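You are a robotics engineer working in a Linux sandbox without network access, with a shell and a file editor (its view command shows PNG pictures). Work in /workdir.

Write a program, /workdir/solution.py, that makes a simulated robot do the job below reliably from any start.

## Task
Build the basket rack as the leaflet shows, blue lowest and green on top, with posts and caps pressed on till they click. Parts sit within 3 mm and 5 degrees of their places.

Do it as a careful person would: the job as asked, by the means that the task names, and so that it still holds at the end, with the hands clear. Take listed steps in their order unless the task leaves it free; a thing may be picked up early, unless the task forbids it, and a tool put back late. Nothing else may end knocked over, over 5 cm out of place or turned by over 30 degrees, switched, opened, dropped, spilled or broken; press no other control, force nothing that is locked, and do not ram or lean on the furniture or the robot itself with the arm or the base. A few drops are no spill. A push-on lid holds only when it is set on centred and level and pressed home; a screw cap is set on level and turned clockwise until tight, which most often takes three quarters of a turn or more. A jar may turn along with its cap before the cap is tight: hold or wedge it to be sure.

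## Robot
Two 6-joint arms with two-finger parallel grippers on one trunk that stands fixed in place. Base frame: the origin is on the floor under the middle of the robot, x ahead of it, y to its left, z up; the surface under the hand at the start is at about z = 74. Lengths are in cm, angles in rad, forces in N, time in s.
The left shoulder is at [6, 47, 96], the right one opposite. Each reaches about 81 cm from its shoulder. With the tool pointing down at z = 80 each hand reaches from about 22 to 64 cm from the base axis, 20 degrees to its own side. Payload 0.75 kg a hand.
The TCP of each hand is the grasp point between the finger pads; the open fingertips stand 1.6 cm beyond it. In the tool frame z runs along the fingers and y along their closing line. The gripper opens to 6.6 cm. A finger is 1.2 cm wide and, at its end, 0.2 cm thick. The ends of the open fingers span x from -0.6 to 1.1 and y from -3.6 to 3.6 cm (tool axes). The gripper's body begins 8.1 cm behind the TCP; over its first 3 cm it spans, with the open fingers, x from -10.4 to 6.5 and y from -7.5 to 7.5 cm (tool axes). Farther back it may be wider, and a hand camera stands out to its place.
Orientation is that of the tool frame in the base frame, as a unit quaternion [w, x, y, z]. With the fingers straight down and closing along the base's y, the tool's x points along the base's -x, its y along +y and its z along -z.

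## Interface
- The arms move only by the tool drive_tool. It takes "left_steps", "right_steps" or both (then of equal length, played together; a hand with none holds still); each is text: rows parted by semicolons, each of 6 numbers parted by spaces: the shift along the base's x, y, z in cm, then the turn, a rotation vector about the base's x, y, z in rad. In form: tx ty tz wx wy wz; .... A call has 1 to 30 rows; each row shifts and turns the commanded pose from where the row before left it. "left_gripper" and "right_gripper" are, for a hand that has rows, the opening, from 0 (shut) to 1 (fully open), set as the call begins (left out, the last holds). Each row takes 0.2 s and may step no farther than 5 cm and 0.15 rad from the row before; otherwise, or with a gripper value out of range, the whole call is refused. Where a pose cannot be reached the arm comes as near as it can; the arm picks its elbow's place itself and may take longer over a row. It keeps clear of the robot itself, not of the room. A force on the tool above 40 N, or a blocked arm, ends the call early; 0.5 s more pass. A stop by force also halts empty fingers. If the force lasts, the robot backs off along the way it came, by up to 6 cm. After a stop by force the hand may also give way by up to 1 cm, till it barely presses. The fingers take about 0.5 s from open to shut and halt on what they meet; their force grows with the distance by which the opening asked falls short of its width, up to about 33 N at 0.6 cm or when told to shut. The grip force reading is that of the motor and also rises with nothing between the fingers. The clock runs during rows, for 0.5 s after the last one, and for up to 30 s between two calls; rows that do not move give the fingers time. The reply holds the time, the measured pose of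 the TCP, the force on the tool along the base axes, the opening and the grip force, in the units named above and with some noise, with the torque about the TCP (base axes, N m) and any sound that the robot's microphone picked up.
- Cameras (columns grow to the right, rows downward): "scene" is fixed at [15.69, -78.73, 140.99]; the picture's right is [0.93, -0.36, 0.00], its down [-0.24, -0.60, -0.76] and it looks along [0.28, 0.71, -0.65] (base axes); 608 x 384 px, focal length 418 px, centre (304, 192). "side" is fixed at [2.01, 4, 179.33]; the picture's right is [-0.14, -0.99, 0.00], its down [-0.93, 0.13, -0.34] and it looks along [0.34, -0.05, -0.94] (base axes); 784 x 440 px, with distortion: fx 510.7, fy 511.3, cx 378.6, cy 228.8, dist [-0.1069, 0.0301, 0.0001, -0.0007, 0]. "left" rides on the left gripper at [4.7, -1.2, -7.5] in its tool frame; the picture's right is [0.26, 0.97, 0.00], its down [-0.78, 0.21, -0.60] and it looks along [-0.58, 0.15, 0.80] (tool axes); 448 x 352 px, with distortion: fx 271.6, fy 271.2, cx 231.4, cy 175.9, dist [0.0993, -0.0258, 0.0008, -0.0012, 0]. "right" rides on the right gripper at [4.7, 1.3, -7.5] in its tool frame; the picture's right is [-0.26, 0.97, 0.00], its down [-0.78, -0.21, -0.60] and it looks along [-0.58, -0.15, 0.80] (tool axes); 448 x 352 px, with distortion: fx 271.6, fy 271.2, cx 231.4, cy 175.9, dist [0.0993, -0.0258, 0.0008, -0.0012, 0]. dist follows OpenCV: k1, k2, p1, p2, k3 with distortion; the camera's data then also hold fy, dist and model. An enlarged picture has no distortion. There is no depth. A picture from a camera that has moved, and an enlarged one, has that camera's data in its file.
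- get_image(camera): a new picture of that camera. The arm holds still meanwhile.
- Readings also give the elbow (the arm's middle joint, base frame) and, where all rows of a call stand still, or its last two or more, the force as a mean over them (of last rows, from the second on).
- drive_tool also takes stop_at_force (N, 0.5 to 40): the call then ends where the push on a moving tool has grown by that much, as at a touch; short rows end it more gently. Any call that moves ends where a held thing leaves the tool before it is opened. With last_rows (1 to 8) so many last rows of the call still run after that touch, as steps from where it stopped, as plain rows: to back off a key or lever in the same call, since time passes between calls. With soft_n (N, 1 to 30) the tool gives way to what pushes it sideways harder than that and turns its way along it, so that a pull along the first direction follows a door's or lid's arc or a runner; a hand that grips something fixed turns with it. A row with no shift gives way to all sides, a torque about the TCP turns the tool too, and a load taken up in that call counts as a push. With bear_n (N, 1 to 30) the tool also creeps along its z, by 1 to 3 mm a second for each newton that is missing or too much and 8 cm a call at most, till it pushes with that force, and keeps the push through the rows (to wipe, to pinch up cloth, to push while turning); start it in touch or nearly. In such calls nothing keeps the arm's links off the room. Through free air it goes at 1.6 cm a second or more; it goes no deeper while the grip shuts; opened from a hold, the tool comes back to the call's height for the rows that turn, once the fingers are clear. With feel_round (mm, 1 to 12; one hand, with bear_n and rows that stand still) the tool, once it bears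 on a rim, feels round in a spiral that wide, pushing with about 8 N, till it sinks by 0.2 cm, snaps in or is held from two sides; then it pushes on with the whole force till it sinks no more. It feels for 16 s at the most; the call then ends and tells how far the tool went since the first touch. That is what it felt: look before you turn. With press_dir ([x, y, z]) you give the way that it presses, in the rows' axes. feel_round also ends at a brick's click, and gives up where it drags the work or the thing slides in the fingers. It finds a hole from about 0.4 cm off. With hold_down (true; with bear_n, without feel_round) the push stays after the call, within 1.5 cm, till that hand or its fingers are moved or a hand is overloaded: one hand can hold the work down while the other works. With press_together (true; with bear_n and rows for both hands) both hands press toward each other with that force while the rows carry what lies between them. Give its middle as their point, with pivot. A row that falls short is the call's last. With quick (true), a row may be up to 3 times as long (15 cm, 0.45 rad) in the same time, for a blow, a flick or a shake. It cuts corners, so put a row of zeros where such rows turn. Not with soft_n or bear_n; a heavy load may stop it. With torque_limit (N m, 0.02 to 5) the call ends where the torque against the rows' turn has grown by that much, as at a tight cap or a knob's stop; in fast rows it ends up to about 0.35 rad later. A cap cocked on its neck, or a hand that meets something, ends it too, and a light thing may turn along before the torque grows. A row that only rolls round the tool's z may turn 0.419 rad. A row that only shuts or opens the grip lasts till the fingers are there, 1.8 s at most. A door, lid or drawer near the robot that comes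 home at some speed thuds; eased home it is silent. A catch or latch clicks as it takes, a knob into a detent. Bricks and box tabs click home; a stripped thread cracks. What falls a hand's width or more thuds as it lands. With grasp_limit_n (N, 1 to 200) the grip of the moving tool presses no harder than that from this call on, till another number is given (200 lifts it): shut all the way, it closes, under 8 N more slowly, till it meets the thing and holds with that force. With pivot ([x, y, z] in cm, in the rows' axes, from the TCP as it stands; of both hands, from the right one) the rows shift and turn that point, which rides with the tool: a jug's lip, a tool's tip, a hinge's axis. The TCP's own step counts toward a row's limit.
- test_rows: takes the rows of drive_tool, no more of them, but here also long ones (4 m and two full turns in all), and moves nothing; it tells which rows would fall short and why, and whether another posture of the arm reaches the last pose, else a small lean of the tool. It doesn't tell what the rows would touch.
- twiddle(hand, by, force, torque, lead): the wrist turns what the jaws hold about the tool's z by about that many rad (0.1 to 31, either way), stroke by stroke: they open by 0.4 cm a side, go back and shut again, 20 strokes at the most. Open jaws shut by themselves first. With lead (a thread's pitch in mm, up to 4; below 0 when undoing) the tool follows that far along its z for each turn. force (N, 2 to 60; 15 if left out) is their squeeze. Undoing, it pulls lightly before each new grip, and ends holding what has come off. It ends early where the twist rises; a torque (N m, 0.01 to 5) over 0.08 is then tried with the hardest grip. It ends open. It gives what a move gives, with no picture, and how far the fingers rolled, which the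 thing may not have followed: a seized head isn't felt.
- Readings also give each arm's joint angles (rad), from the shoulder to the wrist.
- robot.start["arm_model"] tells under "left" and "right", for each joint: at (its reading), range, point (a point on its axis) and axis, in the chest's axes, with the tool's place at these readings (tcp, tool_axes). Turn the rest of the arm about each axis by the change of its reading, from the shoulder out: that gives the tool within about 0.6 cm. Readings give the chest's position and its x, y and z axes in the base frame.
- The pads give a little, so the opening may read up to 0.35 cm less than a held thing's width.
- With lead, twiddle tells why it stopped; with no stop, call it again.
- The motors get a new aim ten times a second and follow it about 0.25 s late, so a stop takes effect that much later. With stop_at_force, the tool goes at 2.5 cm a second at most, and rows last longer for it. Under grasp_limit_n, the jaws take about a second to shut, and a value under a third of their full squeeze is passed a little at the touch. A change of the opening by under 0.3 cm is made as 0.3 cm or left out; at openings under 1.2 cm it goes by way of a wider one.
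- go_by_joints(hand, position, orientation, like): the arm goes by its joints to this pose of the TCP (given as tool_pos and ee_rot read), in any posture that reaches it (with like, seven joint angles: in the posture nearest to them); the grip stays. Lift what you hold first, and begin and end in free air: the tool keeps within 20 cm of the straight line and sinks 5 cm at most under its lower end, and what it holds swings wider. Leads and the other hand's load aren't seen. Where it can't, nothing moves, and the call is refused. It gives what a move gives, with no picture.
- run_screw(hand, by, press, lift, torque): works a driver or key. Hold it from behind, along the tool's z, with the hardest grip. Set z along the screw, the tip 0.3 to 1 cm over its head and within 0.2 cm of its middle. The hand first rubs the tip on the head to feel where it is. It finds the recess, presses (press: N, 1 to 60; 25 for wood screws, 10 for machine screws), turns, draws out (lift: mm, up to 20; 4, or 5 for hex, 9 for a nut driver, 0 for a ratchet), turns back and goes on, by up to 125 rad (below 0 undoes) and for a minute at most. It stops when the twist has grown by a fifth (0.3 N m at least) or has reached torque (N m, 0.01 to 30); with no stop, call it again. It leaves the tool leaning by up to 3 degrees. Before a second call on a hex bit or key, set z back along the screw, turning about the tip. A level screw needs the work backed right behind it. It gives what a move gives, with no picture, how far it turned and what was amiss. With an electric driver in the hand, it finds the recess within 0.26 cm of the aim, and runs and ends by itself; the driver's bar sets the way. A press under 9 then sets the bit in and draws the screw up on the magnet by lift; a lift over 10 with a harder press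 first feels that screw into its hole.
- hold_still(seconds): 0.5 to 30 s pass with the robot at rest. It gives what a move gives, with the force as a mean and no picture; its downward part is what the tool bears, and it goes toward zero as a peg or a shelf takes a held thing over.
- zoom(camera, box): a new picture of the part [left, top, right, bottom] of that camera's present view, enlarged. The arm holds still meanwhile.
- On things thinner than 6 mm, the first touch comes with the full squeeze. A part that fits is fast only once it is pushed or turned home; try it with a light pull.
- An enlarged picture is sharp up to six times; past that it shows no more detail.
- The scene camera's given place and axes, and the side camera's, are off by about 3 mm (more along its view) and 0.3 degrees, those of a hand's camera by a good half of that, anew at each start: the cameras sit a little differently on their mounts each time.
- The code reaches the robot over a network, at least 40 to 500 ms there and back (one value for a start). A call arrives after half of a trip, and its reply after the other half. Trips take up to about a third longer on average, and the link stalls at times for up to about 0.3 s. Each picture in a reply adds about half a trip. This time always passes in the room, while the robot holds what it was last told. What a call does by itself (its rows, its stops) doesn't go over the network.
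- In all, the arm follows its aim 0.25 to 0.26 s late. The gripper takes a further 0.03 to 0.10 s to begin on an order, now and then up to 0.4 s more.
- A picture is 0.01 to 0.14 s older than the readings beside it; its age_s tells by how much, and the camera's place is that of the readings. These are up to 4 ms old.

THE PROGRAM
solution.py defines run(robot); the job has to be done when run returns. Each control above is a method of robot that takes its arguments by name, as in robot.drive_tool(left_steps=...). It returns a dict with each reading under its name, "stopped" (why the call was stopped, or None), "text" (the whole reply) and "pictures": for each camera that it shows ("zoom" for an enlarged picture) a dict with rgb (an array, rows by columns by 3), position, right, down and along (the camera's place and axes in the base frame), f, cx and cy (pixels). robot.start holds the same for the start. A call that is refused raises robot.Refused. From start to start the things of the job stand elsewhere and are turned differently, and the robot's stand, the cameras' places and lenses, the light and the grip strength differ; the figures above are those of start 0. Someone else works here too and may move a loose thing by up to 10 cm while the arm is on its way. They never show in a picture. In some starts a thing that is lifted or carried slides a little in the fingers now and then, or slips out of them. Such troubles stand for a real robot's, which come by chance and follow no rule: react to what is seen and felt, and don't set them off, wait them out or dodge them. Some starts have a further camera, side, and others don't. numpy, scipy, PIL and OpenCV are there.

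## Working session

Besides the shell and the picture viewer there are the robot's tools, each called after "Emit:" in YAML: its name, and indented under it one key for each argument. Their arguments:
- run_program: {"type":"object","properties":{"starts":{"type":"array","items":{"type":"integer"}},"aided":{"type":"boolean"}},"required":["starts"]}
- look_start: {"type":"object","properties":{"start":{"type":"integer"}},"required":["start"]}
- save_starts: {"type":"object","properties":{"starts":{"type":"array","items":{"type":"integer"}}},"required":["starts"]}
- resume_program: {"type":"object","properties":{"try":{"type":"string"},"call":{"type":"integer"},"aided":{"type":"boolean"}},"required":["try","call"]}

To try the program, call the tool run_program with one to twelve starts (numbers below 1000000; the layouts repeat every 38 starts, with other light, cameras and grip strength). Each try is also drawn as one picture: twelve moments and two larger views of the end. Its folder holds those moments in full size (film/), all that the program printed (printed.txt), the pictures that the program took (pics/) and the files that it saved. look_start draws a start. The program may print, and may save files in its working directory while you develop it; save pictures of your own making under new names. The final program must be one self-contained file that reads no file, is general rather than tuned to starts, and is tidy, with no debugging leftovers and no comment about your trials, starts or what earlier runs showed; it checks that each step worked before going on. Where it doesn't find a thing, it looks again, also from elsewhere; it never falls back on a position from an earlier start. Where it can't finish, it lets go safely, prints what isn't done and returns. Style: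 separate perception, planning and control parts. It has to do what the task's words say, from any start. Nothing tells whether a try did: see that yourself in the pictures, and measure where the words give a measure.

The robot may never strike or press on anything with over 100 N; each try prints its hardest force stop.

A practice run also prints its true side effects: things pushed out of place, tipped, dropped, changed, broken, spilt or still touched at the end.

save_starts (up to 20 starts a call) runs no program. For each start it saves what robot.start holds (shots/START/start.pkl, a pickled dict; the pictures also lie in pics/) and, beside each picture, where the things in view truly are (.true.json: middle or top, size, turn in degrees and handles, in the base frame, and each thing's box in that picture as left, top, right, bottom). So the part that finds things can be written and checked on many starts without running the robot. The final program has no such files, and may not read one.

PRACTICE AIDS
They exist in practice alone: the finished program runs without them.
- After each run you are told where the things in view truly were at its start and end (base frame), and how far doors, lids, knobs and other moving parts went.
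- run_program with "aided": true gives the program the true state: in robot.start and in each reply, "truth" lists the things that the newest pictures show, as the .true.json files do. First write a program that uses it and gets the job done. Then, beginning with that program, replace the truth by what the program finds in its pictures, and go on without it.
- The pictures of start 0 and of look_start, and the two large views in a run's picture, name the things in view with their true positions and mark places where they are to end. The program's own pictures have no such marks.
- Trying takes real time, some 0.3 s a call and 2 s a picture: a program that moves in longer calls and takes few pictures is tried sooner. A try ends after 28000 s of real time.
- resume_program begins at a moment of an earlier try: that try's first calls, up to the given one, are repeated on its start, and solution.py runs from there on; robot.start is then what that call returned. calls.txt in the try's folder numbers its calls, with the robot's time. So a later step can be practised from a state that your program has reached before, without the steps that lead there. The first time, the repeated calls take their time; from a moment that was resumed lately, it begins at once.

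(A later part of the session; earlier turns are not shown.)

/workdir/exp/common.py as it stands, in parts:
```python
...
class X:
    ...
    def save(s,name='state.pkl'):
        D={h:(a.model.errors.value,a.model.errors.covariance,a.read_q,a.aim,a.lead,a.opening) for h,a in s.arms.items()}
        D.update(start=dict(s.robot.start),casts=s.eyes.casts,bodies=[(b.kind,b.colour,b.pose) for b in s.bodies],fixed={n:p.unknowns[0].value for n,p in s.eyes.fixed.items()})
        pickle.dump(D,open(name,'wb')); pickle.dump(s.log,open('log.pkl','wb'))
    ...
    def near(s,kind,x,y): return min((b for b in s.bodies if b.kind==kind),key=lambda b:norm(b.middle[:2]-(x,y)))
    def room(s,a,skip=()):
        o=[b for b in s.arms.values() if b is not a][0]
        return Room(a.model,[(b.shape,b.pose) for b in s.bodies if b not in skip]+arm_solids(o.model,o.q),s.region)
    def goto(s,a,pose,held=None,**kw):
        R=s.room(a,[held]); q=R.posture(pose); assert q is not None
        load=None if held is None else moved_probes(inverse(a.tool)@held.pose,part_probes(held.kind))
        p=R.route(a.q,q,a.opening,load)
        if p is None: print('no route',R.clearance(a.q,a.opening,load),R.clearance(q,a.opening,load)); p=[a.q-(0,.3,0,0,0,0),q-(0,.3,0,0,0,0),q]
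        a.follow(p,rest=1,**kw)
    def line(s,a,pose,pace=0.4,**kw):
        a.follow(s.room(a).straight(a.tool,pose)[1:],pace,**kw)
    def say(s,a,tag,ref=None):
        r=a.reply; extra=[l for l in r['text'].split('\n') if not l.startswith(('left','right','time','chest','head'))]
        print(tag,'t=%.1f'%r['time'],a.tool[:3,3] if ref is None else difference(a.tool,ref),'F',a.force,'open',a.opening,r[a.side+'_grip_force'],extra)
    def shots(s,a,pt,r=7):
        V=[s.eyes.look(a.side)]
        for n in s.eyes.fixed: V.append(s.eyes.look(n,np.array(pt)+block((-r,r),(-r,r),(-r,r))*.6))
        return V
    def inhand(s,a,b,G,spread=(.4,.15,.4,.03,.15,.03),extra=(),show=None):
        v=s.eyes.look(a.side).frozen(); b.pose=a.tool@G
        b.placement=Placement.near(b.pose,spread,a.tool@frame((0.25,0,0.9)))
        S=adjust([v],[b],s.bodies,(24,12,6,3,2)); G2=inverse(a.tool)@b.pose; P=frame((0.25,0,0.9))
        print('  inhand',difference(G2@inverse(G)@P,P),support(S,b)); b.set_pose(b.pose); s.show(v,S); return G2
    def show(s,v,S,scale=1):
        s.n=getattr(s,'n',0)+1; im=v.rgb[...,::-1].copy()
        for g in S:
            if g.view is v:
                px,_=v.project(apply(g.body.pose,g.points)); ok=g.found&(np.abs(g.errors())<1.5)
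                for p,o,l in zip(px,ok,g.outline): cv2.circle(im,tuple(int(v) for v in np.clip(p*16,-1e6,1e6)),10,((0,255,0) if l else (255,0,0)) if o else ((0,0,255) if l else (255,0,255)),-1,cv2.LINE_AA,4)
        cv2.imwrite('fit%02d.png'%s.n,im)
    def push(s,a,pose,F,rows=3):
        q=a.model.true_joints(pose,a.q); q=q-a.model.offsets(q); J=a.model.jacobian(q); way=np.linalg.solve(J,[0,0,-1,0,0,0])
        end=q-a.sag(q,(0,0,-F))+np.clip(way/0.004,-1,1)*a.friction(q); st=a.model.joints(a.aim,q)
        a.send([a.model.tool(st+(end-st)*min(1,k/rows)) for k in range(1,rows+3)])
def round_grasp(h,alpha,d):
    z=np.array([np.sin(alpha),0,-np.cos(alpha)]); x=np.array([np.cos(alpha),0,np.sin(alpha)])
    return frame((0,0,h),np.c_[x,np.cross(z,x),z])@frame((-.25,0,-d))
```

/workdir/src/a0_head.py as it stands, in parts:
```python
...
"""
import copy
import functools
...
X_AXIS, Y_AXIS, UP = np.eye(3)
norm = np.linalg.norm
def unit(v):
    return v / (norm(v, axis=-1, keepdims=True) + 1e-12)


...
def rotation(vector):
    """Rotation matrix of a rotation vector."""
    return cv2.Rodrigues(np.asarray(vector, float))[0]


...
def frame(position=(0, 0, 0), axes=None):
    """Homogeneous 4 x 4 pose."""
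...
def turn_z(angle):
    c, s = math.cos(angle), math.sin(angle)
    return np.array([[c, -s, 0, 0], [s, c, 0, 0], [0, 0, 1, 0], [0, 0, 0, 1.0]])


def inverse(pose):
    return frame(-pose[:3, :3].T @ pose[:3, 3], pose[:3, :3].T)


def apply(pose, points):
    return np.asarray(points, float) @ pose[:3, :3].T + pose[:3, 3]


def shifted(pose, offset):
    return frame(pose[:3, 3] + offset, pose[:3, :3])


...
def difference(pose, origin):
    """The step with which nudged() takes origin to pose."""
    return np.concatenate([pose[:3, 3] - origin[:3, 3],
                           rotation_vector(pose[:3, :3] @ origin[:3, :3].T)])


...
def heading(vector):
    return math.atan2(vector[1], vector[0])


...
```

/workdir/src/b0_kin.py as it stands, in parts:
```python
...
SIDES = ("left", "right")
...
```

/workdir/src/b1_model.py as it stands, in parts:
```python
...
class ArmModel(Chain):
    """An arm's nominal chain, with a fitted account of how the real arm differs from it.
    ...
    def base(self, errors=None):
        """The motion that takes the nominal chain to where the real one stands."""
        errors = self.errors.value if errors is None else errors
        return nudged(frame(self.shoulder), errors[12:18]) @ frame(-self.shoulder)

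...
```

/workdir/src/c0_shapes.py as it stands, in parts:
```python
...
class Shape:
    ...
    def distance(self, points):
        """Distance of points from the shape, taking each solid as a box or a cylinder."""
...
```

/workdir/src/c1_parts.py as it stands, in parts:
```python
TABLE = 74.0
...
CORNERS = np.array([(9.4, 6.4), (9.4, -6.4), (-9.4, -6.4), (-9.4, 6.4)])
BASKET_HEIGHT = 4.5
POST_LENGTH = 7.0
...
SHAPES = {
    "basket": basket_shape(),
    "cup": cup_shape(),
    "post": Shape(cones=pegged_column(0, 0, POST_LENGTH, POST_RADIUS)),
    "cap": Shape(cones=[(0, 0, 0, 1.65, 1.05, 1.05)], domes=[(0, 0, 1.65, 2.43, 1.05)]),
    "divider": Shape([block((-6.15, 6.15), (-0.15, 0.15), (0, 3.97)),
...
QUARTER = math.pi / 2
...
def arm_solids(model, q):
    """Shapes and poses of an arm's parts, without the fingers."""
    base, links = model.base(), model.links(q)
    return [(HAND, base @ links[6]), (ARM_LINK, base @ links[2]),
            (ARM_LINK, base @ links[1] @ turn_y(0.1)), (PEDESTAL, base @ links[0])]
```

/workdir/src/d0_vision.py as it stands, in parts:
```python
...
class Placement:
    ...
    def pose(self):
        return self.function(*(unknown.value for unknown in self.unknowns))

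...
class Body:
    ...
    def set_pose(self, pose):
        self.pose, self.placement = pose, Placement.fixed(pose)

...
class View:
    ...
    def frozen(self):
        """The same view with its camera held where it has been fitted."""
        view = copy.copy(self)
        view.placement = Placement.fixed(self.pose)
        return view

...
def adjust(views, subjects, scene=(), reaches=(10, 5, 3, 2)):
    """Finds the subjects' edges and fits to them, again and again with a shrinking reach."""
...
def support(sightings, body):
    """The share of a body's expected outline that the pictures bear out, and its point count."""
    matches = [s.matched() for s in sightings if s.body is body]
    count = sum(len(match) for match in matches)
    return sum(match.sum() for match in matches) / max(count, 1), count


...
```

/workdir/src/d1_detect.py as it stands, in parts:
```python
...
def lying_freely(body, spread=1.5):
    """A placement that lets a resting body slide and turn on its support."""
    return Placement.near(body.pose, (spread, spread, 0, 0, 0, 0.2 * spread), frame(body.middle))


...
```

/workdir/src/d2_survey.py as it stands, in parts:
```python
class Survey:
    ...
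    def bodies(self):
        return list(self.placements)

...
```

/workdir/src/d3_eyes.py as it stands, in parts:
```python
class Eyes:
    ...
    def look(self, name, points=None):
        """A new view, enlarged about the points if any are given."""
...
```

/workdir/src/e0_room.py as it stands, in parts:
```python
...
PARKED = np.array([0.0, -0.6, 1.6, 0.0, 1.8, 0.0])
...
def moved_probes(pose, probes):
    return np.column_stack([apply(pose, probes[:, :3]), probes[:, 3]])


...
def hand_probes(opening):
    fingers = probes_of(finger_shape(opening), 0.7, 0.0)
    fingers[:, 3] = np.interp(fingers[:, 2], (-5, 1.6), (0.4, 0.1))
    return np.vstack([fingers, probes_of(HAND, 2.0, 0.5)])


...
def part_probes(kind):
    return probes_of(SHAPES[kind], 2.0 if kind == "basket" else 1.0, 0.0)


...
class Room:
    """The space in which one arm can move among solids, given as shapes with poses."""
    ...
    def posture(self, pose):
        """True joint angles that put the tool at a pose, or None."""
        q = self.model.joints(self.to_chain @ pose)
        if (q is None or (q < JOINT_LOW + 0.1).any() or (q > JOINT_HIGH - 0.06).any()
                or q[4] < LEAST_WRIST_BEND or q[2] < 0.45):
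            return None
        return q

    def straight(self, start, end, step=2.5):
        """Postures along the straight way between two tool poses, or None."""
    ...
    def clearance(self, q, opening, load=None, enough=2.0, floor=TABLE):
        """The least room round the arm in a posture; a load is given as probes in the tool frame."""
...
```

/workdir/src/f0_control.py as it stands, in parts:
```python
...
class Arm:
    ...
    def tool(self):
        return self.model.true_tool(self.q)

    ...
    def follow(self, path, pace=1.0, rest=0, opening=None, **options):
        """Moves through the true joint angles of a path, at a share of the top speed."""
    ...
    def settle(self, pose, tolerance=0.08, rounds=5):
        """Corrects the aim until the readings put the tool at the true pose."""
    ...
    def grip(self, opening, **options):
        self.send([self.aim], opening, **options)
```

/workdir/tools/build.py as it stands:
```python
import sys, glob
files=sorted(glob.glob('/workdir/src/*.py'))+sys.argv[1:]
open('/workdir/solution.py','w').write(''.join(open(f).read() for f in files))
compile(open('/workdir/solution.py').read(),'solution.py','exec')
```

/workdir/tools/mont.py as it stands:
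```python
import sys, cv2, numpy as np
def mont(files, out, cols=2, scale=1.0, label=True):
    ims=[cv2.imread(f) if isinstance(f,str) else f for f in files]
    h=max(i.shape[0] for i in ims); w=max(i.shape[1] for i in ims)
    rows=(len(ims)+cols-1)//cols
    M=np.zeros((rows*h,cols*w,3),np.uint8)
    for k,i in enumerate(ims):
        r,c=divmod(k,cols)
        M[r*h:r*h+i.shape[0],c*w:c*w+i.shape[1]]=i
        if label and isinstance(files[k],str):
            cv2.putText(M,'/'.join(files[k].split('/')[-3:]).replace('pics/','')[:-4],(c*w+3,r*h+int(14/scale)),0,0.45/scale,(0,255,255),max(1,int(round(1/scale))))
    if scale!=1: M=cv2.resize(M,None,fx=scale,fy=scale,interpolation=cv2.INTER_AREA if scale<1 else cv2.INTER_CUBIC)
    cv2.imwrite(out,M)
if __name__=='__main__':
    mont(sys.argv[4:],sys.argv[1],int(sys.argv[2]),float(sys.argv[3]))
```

View /workdir/tmp/a.png

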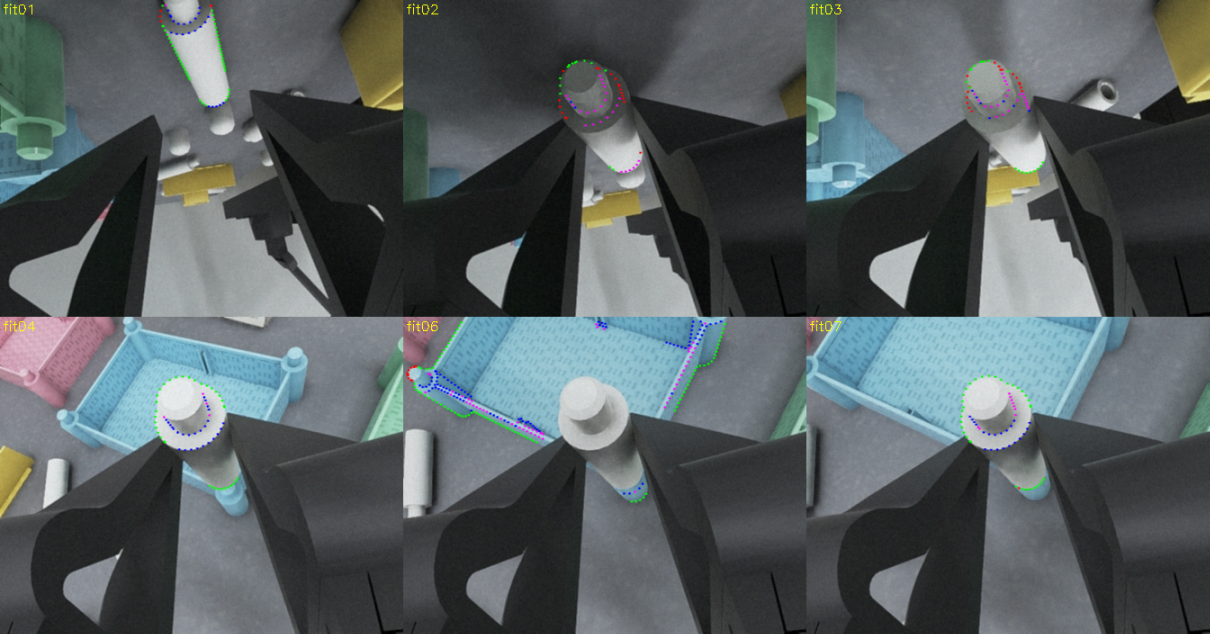

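```bash
cd /workdir; cat >> exp/common.py <<'E'
def wall_grasp(top,n,beta,D):
    n=np.array(n,float); z=rotation(beta*n)@-UP
    return frame(np.array(top)-D*UP,np.c_[np.cross(n,z),n,z])@frame((-.25,0,-1.6))
def pick(x,a,b,g,op):
    T=b.pose@g; back=unit(UP-T[:3,2]); print('PICK',b.kind,'clear',x.room(a,[b]).clearance(x.room(a).posture(T),op),x.room(a).posture(T))
    x.goto(a,shifted(T,5*back),opening=op)
    v=x.eyes.look(a.side).frozen(); p0=b.pose; b.placement=lying_freely(b); S=adjust([v],[b],x.bodies); print('relook',difference(b.pose,p0),support(S,b)); x.show(v,S); T=b.pose@g
    x.line(a,T); a.settle(T); x.say(a,'settled',T)
    G=inverse(a.tool)@b.pose; a.grip(0); x.say(a,'gripped',T); x.inhand(a,b,G)
    x.line(a,shifted(T,5*UP),rest=1); x.say(a,'lifted'); x.inhand(a,b,G); x.shots(a,b.middle,b.shape.radius+5); return G
E
cat > exp/e3.py <<'E'
import traceback
def lower(x,a,b,G,goal,base,h,zs,Fs,op,place=None):
    place=place or (lambda G: goal()@inverse(G))
    x.goto(a,shifted(place(G),(h+2)*UP),b); G=x.inhand(a,b,G)
    x.line(a,shifted(place(G),h*UP)); a.settle(shifted(place(G),h*UP)); G=x.inhand(a,b,G)
    v=x.eyes.look(a.side).frozen(); p0=base.pose; base.placement=lying_freely(base); S=adjust([v],[base],x.bodies); print('relook',difference(base.pose,p0),support(S,base)); x.show(v,S)
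    P=place(G); a.settle(shifted(P,h*UP),0.05); x.say(a,'hover',P)
    for z in zs: x.push(a,shifted(P,z*UP),0); x.say(a,'z%.1f'%z,P)
    for F in Fs: x.push(a,P,F); x.say(a,'F%d'%F,P)
    x.shots(a,goal()[:3,3]); x.push(a,P,0); G=x.inhand(a,b,G)
    a.grip(op); x.say(a,'open',P); x.line(a,shifted(P,5*unit(UP-P[:3,2]))); x.say(a,'away',P); x.shots(a,goal()[:3,3]); b.set_pose(goal())
def run(robot):
    x=X(robot,'/workdir/runs/007_start0/state.pkl'); a=x.arms['right']
    blue=x.near('basket',52,-7); green=x.near('basket',52,-30); pink=x.near('basket',52,20)
    try:
        b=x.near('cup',26,-25); g=wall_grasp((0,-2.4,4.95),(0,1,0),0,2.5)
        G=pick(x,a,b,g,2.2); s=-1 if green.pose[0,0]>0 else 1
        lower(x,a,b,G,lambda: green.pose@frame((s*(9.41+2.06),0,-0.2))@turn_z(s*np.pi/2),green,2.2,(1.6,1.2,.8,.5,.3),(),2.2)
    except Exception: traceback.print_exc()
    try:
        b=x.near('cap',37,-10); b.set_pose(frame(b.pose[:3,3])@turn_z(0.8)); g=round_grasp(1.05,0.4,0.7)
        G=pick(x,a,b,g,3.6); seat=lambda: frame(min((apply(blue.pose,(*c,4.5)) for c in CORNERS),key=lambda p:norm(p[:2]-(46,-17))))@turn_z(.7)
        lower(x,a,b,G,seat,blue,1.8,(1.2,.6,.2),(6,12,16,20,24),3.6)
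    except Exception: traceback.print_exc()
    try:
        n=np.array([0,1,0]) if blue.pose[0,1]<0 else np.array([0,-1,0]); 
        g=max((wall_grasp(n*6.41+(2.2,0,4.45),k*n,be,2.8) for k in(1,-1) for be in(.4,-.4)),key=lambda g:(blue.pose@g)[1,2]-(blue.pose@g)[1,0])
        p0=blue.pose; G=pick(x,a,blue,g,2.6)
        x.line(a,shifted(a.tool,(-6,0,6)),1,rest=1); x.inhand(a,blue,G); x.shots(a,blue.middle,18)
        robot.hold_still(seconds=10); x.inhand(a,blue,G)
        x.line(a,shifted(p0@inverse(G),5*UP)); x.line(a,p0@inverse(G)); a.grip(2.6); x.line(a,shifted(a.tool,6*UP)); blue.set_pose(p0)
        n=np.array([0,1,0]) if green.pose[1,1]<0 else np.array([0,-1,0])
        a.follow([a.q-(0,.4,0,0,0,0),PARKED])
    except Exception: traceback.print_exc()
    try:
        a=x.arms['left']; b=x.near('divider',33,8)
        g=max((wall_grasp((0,0,3.97),(0,k,0),be,2.2) for k in(1,-1) for be in(.2,-.2)),key=lambda g:(b.pose@g)[0,2]-(b.pose@g)[0,0])
        G=pick(x,a,b,g,2.4); sg=np.sign(b.pose[0,0])
        goal=lambda: max((pink.pose@frame((0,0,.3))@turn_z(k*np.pi/2) for k in(1,-1)),key=lambda P:P[0,0]*sg)
        lower(x,a,b,G,goal,pink,4.8,(4.2,3.8,3.4,3,2,1,.5,0),(5,10),2.4)
        n=np.array([1,0,0]) if pink.pose[1,0]>0 else np.array([-1,0,0])
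        g=max((wall_grasp(n*9.41+(0,0,4.45),k*n,be,3.2) for k in(1,-1) for be in(.2,-.2)),key=lambda g:(pink.pose@g)[0,2]-(pink.pose@g)[0,0])
        p0=pink.pose; G=pick(x,a,pink,g,2.6); robot.hold_still(seconds=10); x.inhand(a,pink,G); x.line(a,p0@inverse(G)); a.grip(2.6); x.line(a,shifted(a.tool,6*UP))
    except Exception: traceback.print_exc()
    x.save()
E
python tools/build.py exp/common.py exp/e3.py
```

```text
(no output)
```

Emit:
resume_program:
  try: "007_start0"
  call: 43
  aided: true

```text
start 0: the program ran to its end; ended at 236 s after 137 calls; force stops 0; side effects: none; picture: runs/009_start0/film.png
truly, at the start (base frame, cm): rack basket middle [51.9, -7.0, 76.8], turned -87.0 degrees; rack basket middle [53.3, 21.3, 76.8], turned -87.0 degrees; rack basket middle [53.6, -30.4, 76.8], turned -180.0 degrees; basket divider middle [33.0, 8.3, 76.0], turned -176.0 degrees; hook-on cup middle [32.4, 22.0, 76.5], turned 4.0 degrees; hook-on cup middle [25.9, -25.5, 76.5], turned 12.0 degrees; rack post middle [37.3, 1.2, 75.0], turned -141.0 degrees; rack post middle [46.4, 38.3, 75.0], turned 58.0 degrees; rack post middle [28.6, -13.1, 75.0], turned 75.0 degrees; rack post middle [25.7, 32.7, 75.0], turned 153.0 degrees; rack post middle [31.5, -43.3, 75.0], turned -22.0 degrees; rack post middle [42.3, -42.6, 75.0], turned 163.0 degrees; rack post middle [36.7, -23.4, 75.0], turned -70.0 degrees; rack post middle [30.2, -34.5, 75.0], turned -123.0 degrees; corner cap middle [38.8, 19.8, 75.2], turned 121.0 degrees; corner cap middle [37.2, -10.3, 75.2], turned 150.0 degrees
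truly, at the end (base frame, cm): rack basket middle [51.7, -7.7, 76.9], turned -94.0 degrees; rack basket middle [53.6, 21.2, 76.9], turned -86.0 degrees; rack basket middle [53.8, -30.4, 76.9], turned 180.0 degrees; basket divider middle [54.4, 20.8, 78.4], turned -176.0 degrees; hook-on cup middle [32.4, 22.0, 76.5], turned 4.0 degrees; hook-on cup middle [42.3, -30.4, 76.5], turned -91.0 degrees; rack post middle [37.3, 1.2, 75.0], turned -141.0 degrees; rack post middle [46.4, 38.3, 75.0], turned 58.0 degrees; rack post middle [28.6, -13.1, 75.0], turned 75.0 degrees; rack post middle [25.7, 32.7, 75.0], turned 153.0 degrees; rack post middle [31.5, -43.3, 75.0], turned -22.0 degrees; rack post middle [42.3, -42.6, 75.0], turned 163.0 degrees; rack post middle [36.7, -23.4, 75.0], turned -70.0 degrees; rack post middle [30.2, -34.5, 75.0], turned -123.0 degrees; corner cap middle [38.8, 19.8, 75.2], turned 121.0 degrees; corner cap middle [37.2, -10.3, 75.2], turned 150.0 degrees
 0.003 -0.057  0.019  0.011 -0.005  0.001] (np.float64(0.9736842105263158), 76)
lifted t=175.9 [33.234  7.917 82.363] F [-0.4  0.3 -5.5] open 0.18 32.6 []
  inhand [-0.001 -0.062 -0.001  0.009 -0.002  0.001] (np.float64(0.974025974025974), 77)
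  inhand [ 0.052 -0.01   0.201  0.001  0.049 -0.01 ] (np.float64(1.0), 74)
  inhand [ 0.012  0.012  0.04   0.002  0.009 -0.006] (np.float64(1.0), 69)
relook [ 0.095 -0.007  0.     0.     0.    -0.001] (np.float64(1.0), 39)
hover t=186.0 [-0.005  0.007  4.756  0.     0.002  0.001] F [ 4.1 -3.  -3.1] open 0.18 33.0 []
z4.2 t=187.6 [ 0.198 -0.082  4.414 -0.002 -0.009  0.008] F [0.87 0.   2.77] open 0.18 33.2 []
z3.8 t=189.2 [ 0.199 -0.111  4.064 -0.002 -0.009  0.006] F [ 0.54 -0.5   2.44] open 0.18 32.8 []
z3.4 t=190.9 [ 0.252 -0.131  3.673 -0.004 -0.012  0.007] F [ 2.69 -0.98  2.7 ] open 0.18 32.8 []
z3.0 t=192.5 [ 0.272 -0.183  3.497 -0.004 -0.015  0.005] F [ 1.47 -0.67  4.85] open 0.18 33.2 []
z2.0 t=194.2 [ 0.364 -0.288  3.009 -0.01  -0.026  0.007] F [ 1.13 -1.1   7.85] open 0.18 32.4 []
z1.0 t=195.8 [ 0.458 -0.337  2.187 -0.01  -0.029  0.004] F [-2.14  1.02 10.23] open 0.18 33.2 []
z0.5 t=197.4 [ 0.557 -0.336  2.008 -0.012 -0.033  0.004] F [-3.78  2.24 11.97] open 0.18 33.1 []
z0.0 t=199.1 [ 0.719 -0.386  1.726 -0.013 -0.039  0.002] F [-5.94  3.99 14.97] open 0.18 32.9 []
F5 t=200.7 [ 0.735 -0.403  1.706 -0.015 -0.039  0.002] F [-2.09  0.93 19.83] open 0.18 32.5 []
F10 t=202.3 [ 0.748 -0.398  1.695 -0.016 -0.038 -0.001] F [-1.44  0.84 23.21] open 0.18 32.7 []
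  inhand [-0.495 -0.     0.172  0.01  -0.376  0.013] (np.float64(0.9880952380952381), 84)
open t=206.9 [ 0.686 -0.444  1.722 -0.017 -0.036  0.003] F [ 1.55 -1.04  0.71] open 2.38 0.0 []
away t=208.3 [-0.432 -0.167  5.12  -0.007 -0.013 -0.001] F [ 9.5 -4.6 -2.9] open 2.38 0.0 []
PICK basket clear 1.050665334602479 [-0.375  0.65   1.636  0.128  0.676 -0.518]
relook [ 0.158 -0.011  0.     0.     0.    -0.001] (np.float64(0.9701492537313433), 67)
settled t=216.3 [ 0.12  -0.087  0.098 -0.002 -0.01  -0.001] F [ 2.9 -0.7  2. ] open 2.69 0.1 []
gripped t=217.4 [ 0.1   -0.087  0.078 -0.001 -0.009 -0.001] F [ 3.55 -0.91  3.65] open 0.24 33.1 []
  inhand [-0.145 -0.116  0.136  0.01  -0.012  0.001] (np.float64(0.8518518518518519), 54)
lifted t=219.4 [53.045 30.637 81.598] F [-0.6  1.7 -6.8] open 0.24 32.3 []
  inhand [-0.101 -0.13   0.161  0.002 -0.029  0.001] (np.float64(0.8518518518518519), 54)
  inhand [-0.055 -0.139  0.079 -0.006 -0.019 -0.003] (np.float64(0.86), 50)
```

```bash
cd /workdir; sed -e 's/np.float64(\(....\)[0-9]*)/\1/' runs/009_start0/printed.txt | cut -c1-150 | head -72
```

```text
PICK cup clear 1.6662600593138341 [ 0.757  0.218  2.385 -0.011  0.533  0.57 ]
relook [0.053 0.048 0.    0.    0.    0.006] (0.81, 65)
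settled t=91.2 [ 0.012 -0.004  0.046  0.001  0.     0.003] F [1.  0.1 1.5] open 2.22 0.1 []
gripped t=92.2 [-0.03  -0.041  0.016 -0.     0.001  0.004] F [1.59 0.79 7.7 ] open 0.18 33.0 []
  inhand [-0.037  0.046  0.283 -0.109 -0.077  0.015] (0.61, 118)
lifted t=94.1 [ 26.74  -27.937  82.884] F [ 0.  -0.4 -5.3] open 0.18 32.7 []
  inhand [-0.05  -0.025  0.043 -0.005 -0.001 -0.006] (np.float64(1.0), 102)
  inhand [-0.05  -0.023  0.07  -0.008 -0.002 -0.004] (0.95, 101)
  inhand [-0.087  0.023 -0.022 -0.01  -0.046 -0.012] (0.62, 104)
relook [0. 0. 0. 0. 0. 0.] (0.0, 0)
hover t=107.8 [ 0.051  0.106  2.232 -0.001  0.    -0.007] F [ 5.3  1.8 -4.2] open 0.18 33.6 []
z1.6 t=109.4 [ 0.146  0.153  1.666  0.003 -0.003  0.001] F [1.45 0.9  2.85] open 0.18 32.6 []
z1.2 t=111.1 [ 0.115  0.087  1.306  0.003 -0.002  0.001] F [1.05 0.76 2.93] open 0.18 32.3 []
z0.8 t=112.7 [0.093 0.001 0.847 0.002 0.001 0.   ] F [-1.1   0.06  2.78] open 0.18 33.1 []
z0.5 t=114.3 [ 0.162  0.035  0.575  0.003 -0.003  0.   ] F [1.15 0.66 2.89] open 0.18 33.3 []
z0.3 t=116.0 [ 0.171 -0.002  0.356  0.003 -0.002 -0.001] F [0.74 0.1  3.15] open 0.18 33.4 []
  inhand [ 0.039 -0.032 -0.068  0.006  0.007  0.007] (0.58, 94)
open t=120.8 [ 0.242  0.045  0.293  0.008 -0.005  0.001] F [-0.91 -0.32  0.51] open 2.18 0.2 []
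away t=122.4 [ 0.206 -0.007  4.738  0.002 -0.003  0.003] F [-1.1 -0.3 -5.3] open 2.18 0.0 []
PICK cap clear -0.07366406575692111 [ 0.885  0.572  1.912 -0.152  0.257 -2.919]
Traceback (most recent call last):
  File "solution.py", line 1531, in run
    G=pick(x,a,b,g,3.6); seat=lambda: frame(min((apply(blue.pose,(*c,4.5)) for c in CORNERS),key=lambda p:norm(p[:2]-(46,-17))))@turn_z(.7)
  File "solution.py", line 1505, in pick
    x.goto(a,shifted(T,5*back),opening=op)
    ~~~~~~^^^^^^^^^^^^^^^^^^^^^^^^^^^^^^^^
  File "solution.py", line 1467, in goto
    R=s.room(a,[held]); q=R.posture(pose); assert q is not None
                                                  ^^^^^^^^^^^^^
AssertionError
PICK basket clear 1.3552908288456762 [ 0.707  0.835  1.288  0.432  0.806 -1.176]
relook [-0.033 -0.078  0.     0.     0.     0.   ] (np.float64(1.0), 80)
settled t=134.6 [-0.045 -0.06  -0.013  0.     0.003 -0.001] F [ 8.7  5.9 -3.4] open 2.58 0.1 []
gripped t=135.6 [-0.115 -0.031  0.098  0.002 -0.001  0.001] F [ 8.56  6.77 -1.11] open 0.42 33.2 []
  inhand [-1.642  0.147 -0.413  0.054  0.173  0.105] (np.float64(0.4), 55)
lifted t=137.6 [45.555 -5.721 81.931] F [ 0.7  0.8 -7. ] open 0.42 32.4 []
  inhand [-1.921  0.169 -0.352  0.037  0.185  0.115] (0.37, 56)
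  inhand [-0.491  0.305  0.271  0.069  0.02   0.11 ] (0.38, 55)
  inhand [-1.577  0.162 -0.318  0.046  0.174  0.113] (0.34, 61)
PICK divider clear 1.5706653346024466 [-1.051  0.628  1.655  0.255  0.785 -1.299]
relook [0.088 0.005 0.    0.    0.    0.001] (0.99, 116)
settled t=172.8 [ 0.017 -0.024  0.099 -0.002 -0.004 -0.005] F [-4.6  7.8  0.9] open 2.42 0.1 []
gripped t=173.8 [ 0.03  -0.085  0.051  0.001  0.    -0.003] F [-4.51  8.03  1.66] open 0.18 33.4 []
  inhand [ 0.003 -0.057  0.019  0.011 -0.005  0.001] (0.97, 76)
lifted t=175.9 [33.234  7.917 82.363] F [-0.4  0.3 -5.5] open 0.18 32.6 []
  inhand [-0.001 -0.062 -0.001  0.009 -0.002  0.001] (0.97, 77)
  inhand [ 0.052 -0.01   0.201  0.001  0.049 -0.01 ] (np.float64(1.0), 74)
  inhand [ 0.012  0.012  0.04   0.002  0.009 -0.006] (np.float64(1.0), 69)
relook [ 0.095 -0.007  0.     0.     0.    -0.001] (np.float64(1.0), 39)
hover t=186.0 [-0.005  0.007  4.756  0.     0.002  0.001] F [ 4.1 -3.  -3.1] open 0.18 33.0 []
z4.2 t=187.6 [ 0.198 -0.082  4.414 -0.002 -0.009  0.008] F [0.87 0.   2.77] open 0.18 33.2 []
z3.8 t=189.2 [ 0.199 -0.111  4.064 -0.002 -0.009  0.006] F [ 0.54 -0.5   2.44] open 0.18 32.8 []
z3.4 t=190.9 [ 0.252 -0.131  3.673 -0.004 -0.012  0.007] F [ 2.69 -0.98  2.7 ] open 0.18 32.8 []
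z3.0 t=192.5 [ 0.272 -0.183  3.497 -0.004 -0.015  0.005] F [ 1.47 -0.67  4.85] open 0.18 33.2 []
z2.0 t=194.2 [ 0.364 -0.288  3.009 -0.01  -0.026  0.007] F [ 1.13 -1.1   7.85] open 0.18 32.4 []
z1.0 t=195.8 [ 0.458 -0.337  2.187 -0.01  -0.029  0.004] F [-2.14  1.02 10.23] open 0.18 33.2 []
z0.5 t=197.4 [ 0.557 -0.336  2.008 -0.012 -0.033  0.004] F [-3.78  2.24 11.97] open 0.18 33.1 []
z0.0 t=199.1 [ 0.719 -0.386  1.726 -0.013 -0.039  0.002] F [-5.94  3.99 14.97] open 0.18 32.9 []
F5 t=200.7 [ 0.735 -0.403  1.706 -0.015 -0.039  0.002] F [-2.09  0.93 19.83] open 0.18 32.5 []
F10 t=202.3 [ 0.748 -0.398  1.695 -0.016 -0.038 -0.001] F [-1.44  0.84 23.21] open 0.18 32.7 []
  inhand [-0.495 -0.     0.172  0.01  -0.376  0.013] (0.98, 84)
open t=206.9 [ 0.686 -0.444  1.722 -0.017 -0.036  0.003] F [ 1.55 -1.04  0.71] open 2.38 0.0 []
away t=208.3 [-0.432 -0.167  5.12  -0.007 -0.013 -0.001] F [ 9.5 -4.6 -2.9] open 2.38 0.0 []
PICK basket clear 1.050665334602479 [-0.375  0.65   1.636  0.128  0.676 -0.518]
relook [ 0.158 -0.011  0.     0.     0.    -0.001] (0.97, 67)
settled t=216.3 [ 0.12  -0.087  0.098 -0.002 -0.01  -0.001] F [ 2.9 -0.7  2. ] open 2.69 0.1 []
gripped t=217.4 [ 0.1   -0.087  0.078 -0.001 -0.009 -0.001] F [ 3.55 -0.91  3.65] open 0.24 33.1 []
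  inhand [-0.145 -0.116  0.136  0.01  -0.012  0.001] (0.85, 54)
lifted t=219.4 [53.045 30.637 81.598] F [-0.6  1.7 -6.8] open 0.24 32.3 []
  inhand [-0.101 -0.13   0.161  0.002 -0.029  0.001] (0.85, 54)
  inhand [-0.055 -0.139  0.079 -0.006 -0.019 -0.003] (0.86, 50)
```

```bash
cd /workdir/runs/009_start0; ls fit*|wc -l; python - <<'E'
import glob,cv2,sys
sys.path.insert(0,'/workdir/tools')
from mont import mont
S=[f for f in sorted(glob.glob('pics/*.png')) if cv2.imread(f).shape[1]==608]
print(S)
r=lambda f: cv2.resize(cv2.imread(f)[:,60:549],(448,352),interpolation=cv2.INTER_AREA)
mont(['fit03.png','fit05.png',r(S[2]),'fit10.png',r(S[4]),'fit17.png','fit19.png',r(S[-2]),r(S[-1])],'/workdir/tmp/a.png',3,0.9)
E
```

```text
23
['pics/072_zoom.png', 'pics/097_zoom.png', 'pics/105_zoom.png', 'pics/122_zoom.png', 'pics/127_zoom.png', 'pics/152_zoom.png', 'pics/179_zoom.png', 'pics/186_zoom.png', 'pics/202_zoom.png']
```

View /workdir/tmp/a.png

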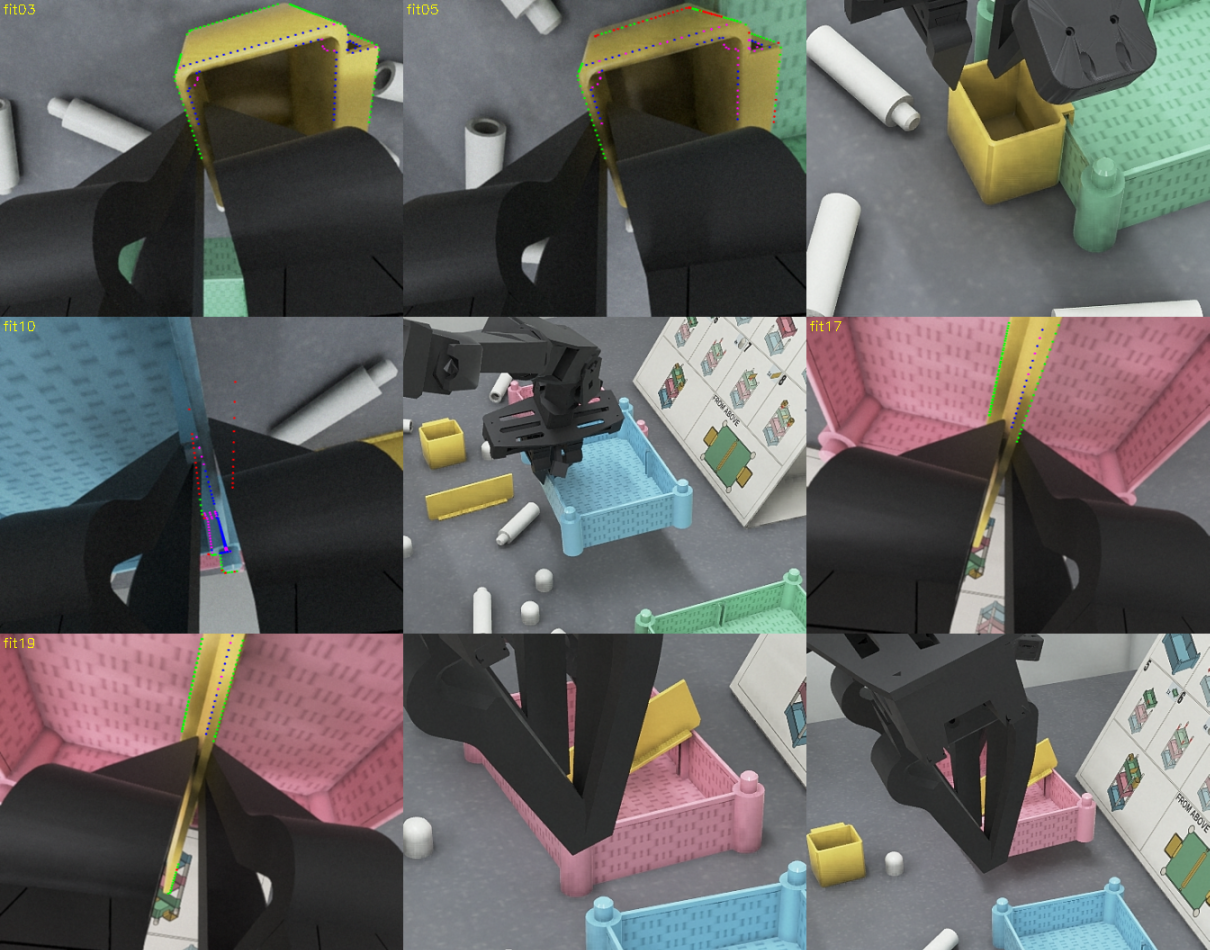

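```bash
cd /workdir
cat >> src/c1_parts.py <<'E'


TIER = BASKET_HEIGHT + POST_LENGTH


def corner_seats(height):
    return [frame((x, y, height)) for x, y in CORNERS]


# The leaflet's steps after the blue basket: kind, colour and seats in that basket's frame.
STEPS = [
    ("post", "white", corner_seats(BASKET_HEIGHT)),
    ("basket", "pink", [frame((0, 0, TIER))]),
    ("post", "white", corner_seats(TIER + BASKET_HEIGHT)),
    ("basket", "green", [frame((0, 0, 2 * TIER))]),
    ("cap", "white", corner_seats(2 * TIER + BASKET_HEIGHT)),
    ("divider", "yellow", [frame((0, 0, 2 * TIER + 0.3)) @ turn_z(QUARTER)]),
    ("cup", "yellow", [frame((s * 11.43, 0, 2 * TIER - 0.2)) @ turn_z(s * QUARTER) for s in (-1, 1)]),
]
E
cat > src/e1_grasp.py <<'E'


# =============================================================================
# Planning: grasps and places
# =============================================================================

Grasp = collections.namedtuple("Grasp", "pose width cost")      # pose: of the tool in the part's frame
Transfer = collections.namedtuple("Transfer", "cost side grasp pick place")
FINGER_END = np.array([0.25, 0.0, 1.6])
STANDOFF = 6.0


def grasp_pose(end, closing, along):
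    """The tool pose with the middle of the fingers' ends at a point."""
    return frame(end, np.column_stack([np.cross(closing, along), closing, along])) @ frame(-FINGER_END)


def round_grasps(height, slant, beyond, cost):
    """Across a post or cap, slanted from its axis, the fingers ending so far beyond that axis."""
    along = np.array([math.sin(slant), 0, -math.cos(slant)])
    return [Grasp(grasp_pose(height * UP + beyond * along, sign * Y_AXIS, along), 2.1, cost + extra)
            for sign, extra in ((-1, 0), (1, 0.9))]


def wall_grasps(rim, normal, inward, lean, depth, cost, width=0.3):
    """Across a wall, reaching over a point of its rim and leaning along it."""
    along = rotation(lean * normal) @ inward
    end = rim + depth * inward + 0.6 * depth * (along / math.cos(lean) - inward)
    return [Grasp(grasp_pose(end, sign * normal, along), width, cost + 0.8 * lean ** 2) for sign in (-1, 1)]


@functools.lru_cache(None)
def grasps_of(kind):
    grasps, leans = [], np.radians([0, -15, 15, -30, 30, -42, 42, -54, 54])
    if kind == "post":
        for slant in np.radians([38, 50, 62, 76, 90, 110, 126, 140]):
            for (height, cost), (below, extra) in itertools.product(
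                    ((4.6, 0), (5.6, 0.4), (3.4, 0.5), (1.8, 2.0)), ((0.78, 0), (0.42, 2.0))):
                beyond = (below - 0.5 * abs(math.cos(slant))) / math.sin(slant)
                grasps += round_grasps(height, slant, beyond, cost + extra + 1.2 * abs(slant - 0.87))
        grasps += round_grasps(6.0, 0.0, 1.0, 0.8) + round_grasps(5.6, 0.35, 1.0, 0.5)
    elif kind == "cap":
        for slant in np.radians([0, 14, 28, 40, 52, 70, 90]):
            grasps += round_grasps(1.1, slant, 0.62, 0.5 * slant)
    elif kind == "basket":
        rims = [(np.array([s * 9.41, 0, 4.45]), X_AXIS, 0.2) for s in (-1, 1)]
        rims += [(np.array([x, s * 6.41, 4.45]), Y_AXIS, 0) for s in (-1, 1) for x in (-4.4, 4.4)]
        for (rim, normal, cost), lean in itertools.product(rims, leans):
            grasps += wall_grasps(rim, normal, -UP, lean, 3.0 * math.cos(lean), cost)
    elif kind == "divider":
        for (x, cost), lean in itertools.product(((0, 0), (-2.5, 0.8), (2.5, 0.8)), leans):
            grasps += wall_grasps(np.array([x, 0, 3.97]), Y_AXIS, -UP, lean, 2.6 * math.cos(lean), cost)
    else:
        rims = [(np.array([0, -2.4, 4.95]), Y_AXIS, 0)]
        rims += [(np.array([s * 2.66, -0.35, 4.95]), X_AXIS, 0.2) for s in (-1, 1)]
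        for (rim, normal, cost), lean in itertools.product(rims, leans[:7]):
            grasps += wall_grasps(rim, normal, -UP, lean, 2.3 * math.cos(lean) ** 2, cost, 0.25)
    return [grasp for grasp in grasps if fits_part(kind, grasp, grasp.width + 0.7)]


def fits_part(kind, grasp, opening):
    """Whether the open hand stays clear of the part that it is about to take."""
    probes = moved_probes(grasp.pose, hand_probes(round(opening, 1)))
    return (SHAPES[kind].distance(probes[:, :3]) - probes[:, 3]).min() > 0.05


def equivalents(kind, pose):
    """The poses in which a part looks the same as in this one."""
    if kind in ("post", "cap"):
        down = -pose[2, :3]
        if abs(down[2]) < 0.7:
            return [pose @ turn_z(heading(down) + spin) for spin in (0, -0.16, 0.16, -0.33, 0.33)]
        return [pose @ turn_z(spin) for spin in np.arange(24) * math.pi / 12]
    return [pose] if kind == "cup" else [pose, pose @ turn_z(math.pi)]


def discomfort(q):
    """How poorly a posture suits fine work: a straight wrist or elbow, or joints near their ends."""
    excess = np.array([0.6 - q[4], q[4] - 1.8, 1.2 - q[2], abs(q[3]) - 2.0, abs(q[5]) - 2.4])
    return np.maximum(excess, 0) @ (3, 2, 2, 2, 3) + 0.12 * abs(q[3]) + 0.08 * abs(q[5])


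class Stance:
    """The hand at a part in one pose, with the opening and the way by which it comes and goes."""

    def __init__(self, room, subject, kind, part_pose, grasp):
        self.room, self.subject, self.kind, self.grasp = room, subject, kind, grasp
        self.part_pose, self.tool = part_pose, part_pose @ grasp.pose
        self.q = room.posture(self.tool) if self.tool[2, 2] < 0.1 else None
        self.cost = np.inf if self.q is None else discomfort(self.q)
        self.examined = False
        self.opening = self.way = self.lift = None

    def examine(self):
        """Adds what the surroundings cost."""
        if not self.examined:
            self.examined = True
            self.cost += self.choose_opening()
            if self.cost < np.inf:
                self.cost += self.choose_ways()

    def choose_opening(self):
        best = np.inf
        for spare, cost in ((0.7, 1.2), (1.2, 0.35), (1.8, 0)):
            opening = self.grasp.width + spare
            probes = moved_probes(self.tool, hand_probes(round(opening, 1)))
            if (probes[:, 2] - probes[:, 3]).min() < TABLE:
                break
            room = self.room.clearance(self.q, opening, enough=0.7, floor=0)
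            if room < 0 or spare > 1 and not fits_part(self.kind, self.grasp, opening):
                break
            if cost + 2 * (0.7 - room) < best:
                best, self.opening = cost + 2 * (0.7 - room), opening
        return best

    def is_free(self, offset, opening, load=None):
        path = self.room.straight(self.tool, shifted(self.tool, offset), 2.0)
        return path is not None and all(
            self.room.clearance(q, opening, load, 0.7, floor=0) > min(0.2 * k, 0.5)
            for k, q in enumerate(path[1:]))

    def choose_ways(self):
        closing, back = self.tool[:3, 1], -self.tool[:3, 2]
        up = unit(UP - closing * closing[2])
        inward = unit((self.room.model.shoulder - self.tool[:3, 3]) * (1, 1, 0))
        load = moved_probes(inverse(self.grasp.pose), part_probes(self.kind))
        ways = (STANDOFF * way for way in (unit(up + back), back, up))
        self.way = next((way for way in ways if self.is_free(way, self.opening)), None)
        if self.way is None:
            return np.inf
        lifts = (7 * UP, 6 * UP + 2 * inward)
        self.lift = next((lift for lift in lifts if self.is_free(lift, self.grasp.width, load)), None)
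        return np.inf if self.lift is None else float(self.lift is not lifts[0])


def cheapest(stances, limit):
    """The stance that costs least, if less than the limit; examines no more than needed."""
    while stances:
        stance = min(stances, key=lambda item: item.cost)
        if stance.cost >= limit:
            break
        if stance.examined:
            return stance
        stance.examine()
    return None


def plan_transfer(rooms, bodies, goals, limit=12.0):
    """The best way to take one of some like bodies to one of some poses, or None.

    rooms(side, body) gives an arm's room without that body.
    """
    kind, options, best = bodies[0].kind, [], None
    for side in SIDES:
        sources = [(room, body, pose) for body in bodies for room in [rooms(side, body)]
                   for pose in equivalents(kind, body.pose)]
        room = rooms(side, bodies[0] if len(bodies) == 1 else None)
        targets = [(room, k, pose) for k, goal in enumerate(goals) for pose in equivalents(kind, goal)]
        for grasp in grasps_of(kind):
            picks = [Stance(room, body, kind, pose, grasp) for room, body, pose in sources]
            options.append((grasp.cost + min(pick.cost for pick in picks), side, grasp, picks, targets))
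    for bound, side, grasp, picks, targets in sorted(options, key=lambda option: option[0]):
        if bound >= limit:
            break
        pick = cheapest(picks, limit - grasp.cost)
        place = pick and cheapest([Stance(room, k, kind, pose, grasp) for room, k, pose in targets],
                                  limit - grasp.cost - pick.cost)
        if place:
            limit = grasp.cost + pick.cost + place.cost
            best = Transfer(limit, side, grasp, pick, place)
    return best
E
sed -i 's/^import copy/import collections\nimport copy/' src/a0_head.py
cat > tmp/t15.py <<'E'
exec(open('tools/lib.py').read())
st=pickle.load(open(f'shots/0/start.pkl','rb')); M={h:ArmModel(h,st) for h in SIDES}
t0=time.time(); print({k:len(grasps_of(k)) for k in SHAPES},time.time()-t0)
other={'left':'right','right':'left'}
def site_cost(P):
    solids=[(SHAPES['basket'],P)]; out=[]
    for kind,col,seats in STEPS:
        row=[]
        for i,s in enumerate(seats):
            S=solids+[(SHAPES[kind],P@t) for t in seats if t is not s]; c=[]
            for h in SIDES:
                R=Room(M[h],S+arm_solids(M[other[h]],PARKED)); L=[]
                for g in grasps_of(kind):
                    if g.cost>0.75: continue
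                    for p in equivalents(kind,P@s): x=Stance(R,0,kind,p,g); x.cost+=g.cost; L.append(x)
                b=cheapest(L,9); c.append(b.cost if b else 9)
            row.append(c)
        row=np.array(row); solids+=[(SHAPES[kind],P@t) for t in seats]
        out.append('%s %.1f/%.1f'%(kind[:4],row.min(1).max(),row.max()) if len(seats)>1 else '%s L%.1f R%.1f'%(kind[:4],*row[0]))
    return ' | '.join(out)
for x,y,a in [(x,0,a) for x in(35,40,45,50) for a in(90,45,0)]+[(38,-6,90),(38,-12,90),(44,-6,90),(44,-12,90)]:
    print(x,y,a,site_cost(frame((x,y,74))@turn_z(np.radians(a))))
print(time.time()-t0)
E
python tmp/t15.py
```

```text
{'basket': 68, 'cup': 16, 'post': 132, 'cap': 14, 'divider': 54} 0.050028085708618164
35 0 90 post 0.2/0.4 | bask L0.0 R0.0 | post 0.2/0.4 | bask L0.1 R0.1 | cap 0.7/3.9 | divi L9.0 R9.0 | cup 1.1/9.0
35 0 45 post 0.2/0.3 | bask L0.1 R0.0 | post 0.3/0.4 | bask L0.2 R0.1 | cap 0.6/1.6 | divi L9.0 R9.0 | cup 9.0/9.0
35 0 0 post 0.2/0.3 | bask L0.1 R0.1 | post 0.2/0.3 | bask L0.1 R0.1 | cap 1.0/1.2 | divi L9.0 R9.0 | cup 9.0/9.0
40 0 90 post 0.2/0.8 | bask L0.0 R0.0 | post 0.2/0.7 | bask L0.1 R0.1 | cap 1.1/9.0 | divi L9.0 R9.0 | cup 1.2/9.0
40 0 45 post 0.4/0.6 | bask L0.1 R0.1 | post 0.3/0.6 | bask L0.4 R0.1 | cap 0.8/2.9 | divi L9.0 R9.0 | cup 9.0/9.0
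40 0 0 post 0.2/0.8 | bask L0.1 R0.1 | post 0.2/0.6 | bask L0.2 R0.2 | cap 1.1/1.7 | divi L9.0 R9.0 | cup 9.0/9.0
45 0 90 post 0.2/1.1 | bask L0.1 R0.1 | post 0.2/1.6 | bask L0.3 R0.3 | cap 1.0/4.5 | divi L9.0 R9.0 | cup 1.2/9.0
45 0 45 post 0.5/1.0 | bask L0.4 R0.1 | post 0.5/1.0 | bask L0.6 R0.2 | cap 2.5/9.0 | divi L9.0 R9.0 | cup 9.0/9.0
45 0 0 post 0.3/1.2 | bask L0.2 R0.2 | post 0.3/1.3 | bask L0.4 R0.4 | cap 1.0/4.0 | divi L9.0 R9.0 | cup 9.0/9.0
50 0 90 post 0.3/2.3 | bask L0.4 R0.4 | post 0.3/2.0 | bask L0.5 R0.5 | cap 1.0/9.0 | divi L9.0 R9.0 | cup 1.4/9.0
50 0 45 post 0.9/1.6 | bask L0.9 R0.2 | post 1.1/1.5 | bask L1.0 R0.5 | cap 5.9/9.0 | divi L9.0 R9.0 | cup 9.0/9.0
50 0 0 post 0.6/2.1 | bask L0.4 R0.4 | post 0.4/1.8 | bask L0.6 R0.6 | cap 1.3/9.0 | divi L9.0 R9.0 | cup 9.0/9.0
38 -6 90 post 0.2/1.3 | bask L0.1 R0.0 | post 0.2/2.0 | bask L0.3 R0.0 | cap 0.9/9.0 | divi L9.0 R9.0 | cup 1.2/9.0
38 -12 90 post 0.2/9.0 | bask L0.3 R0.0 | post 0.2/9.0 | bask L0.6 R0.0 | cap 0.7/9.0 | divi L9.0 R9.0 | cup 1.8/9.0
44 -6 90 post 0.2/9.0 | bask L0.3 R0.1 | post 0.3/3.4 | bask L0.5 R0.1 | cap 1.1/9.0 | divi L9.0 R9.0 | cup 1.5/9.0
44 -12 90 post 0.2/9.0 | bask L0.6 R0.1 | post 0.3/9.0 | bask L0.9 R0.1 | cap 1.1/9.0 | divi L9.0 R9.0 | cup 2.3/9.0
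11.900918960571289
```

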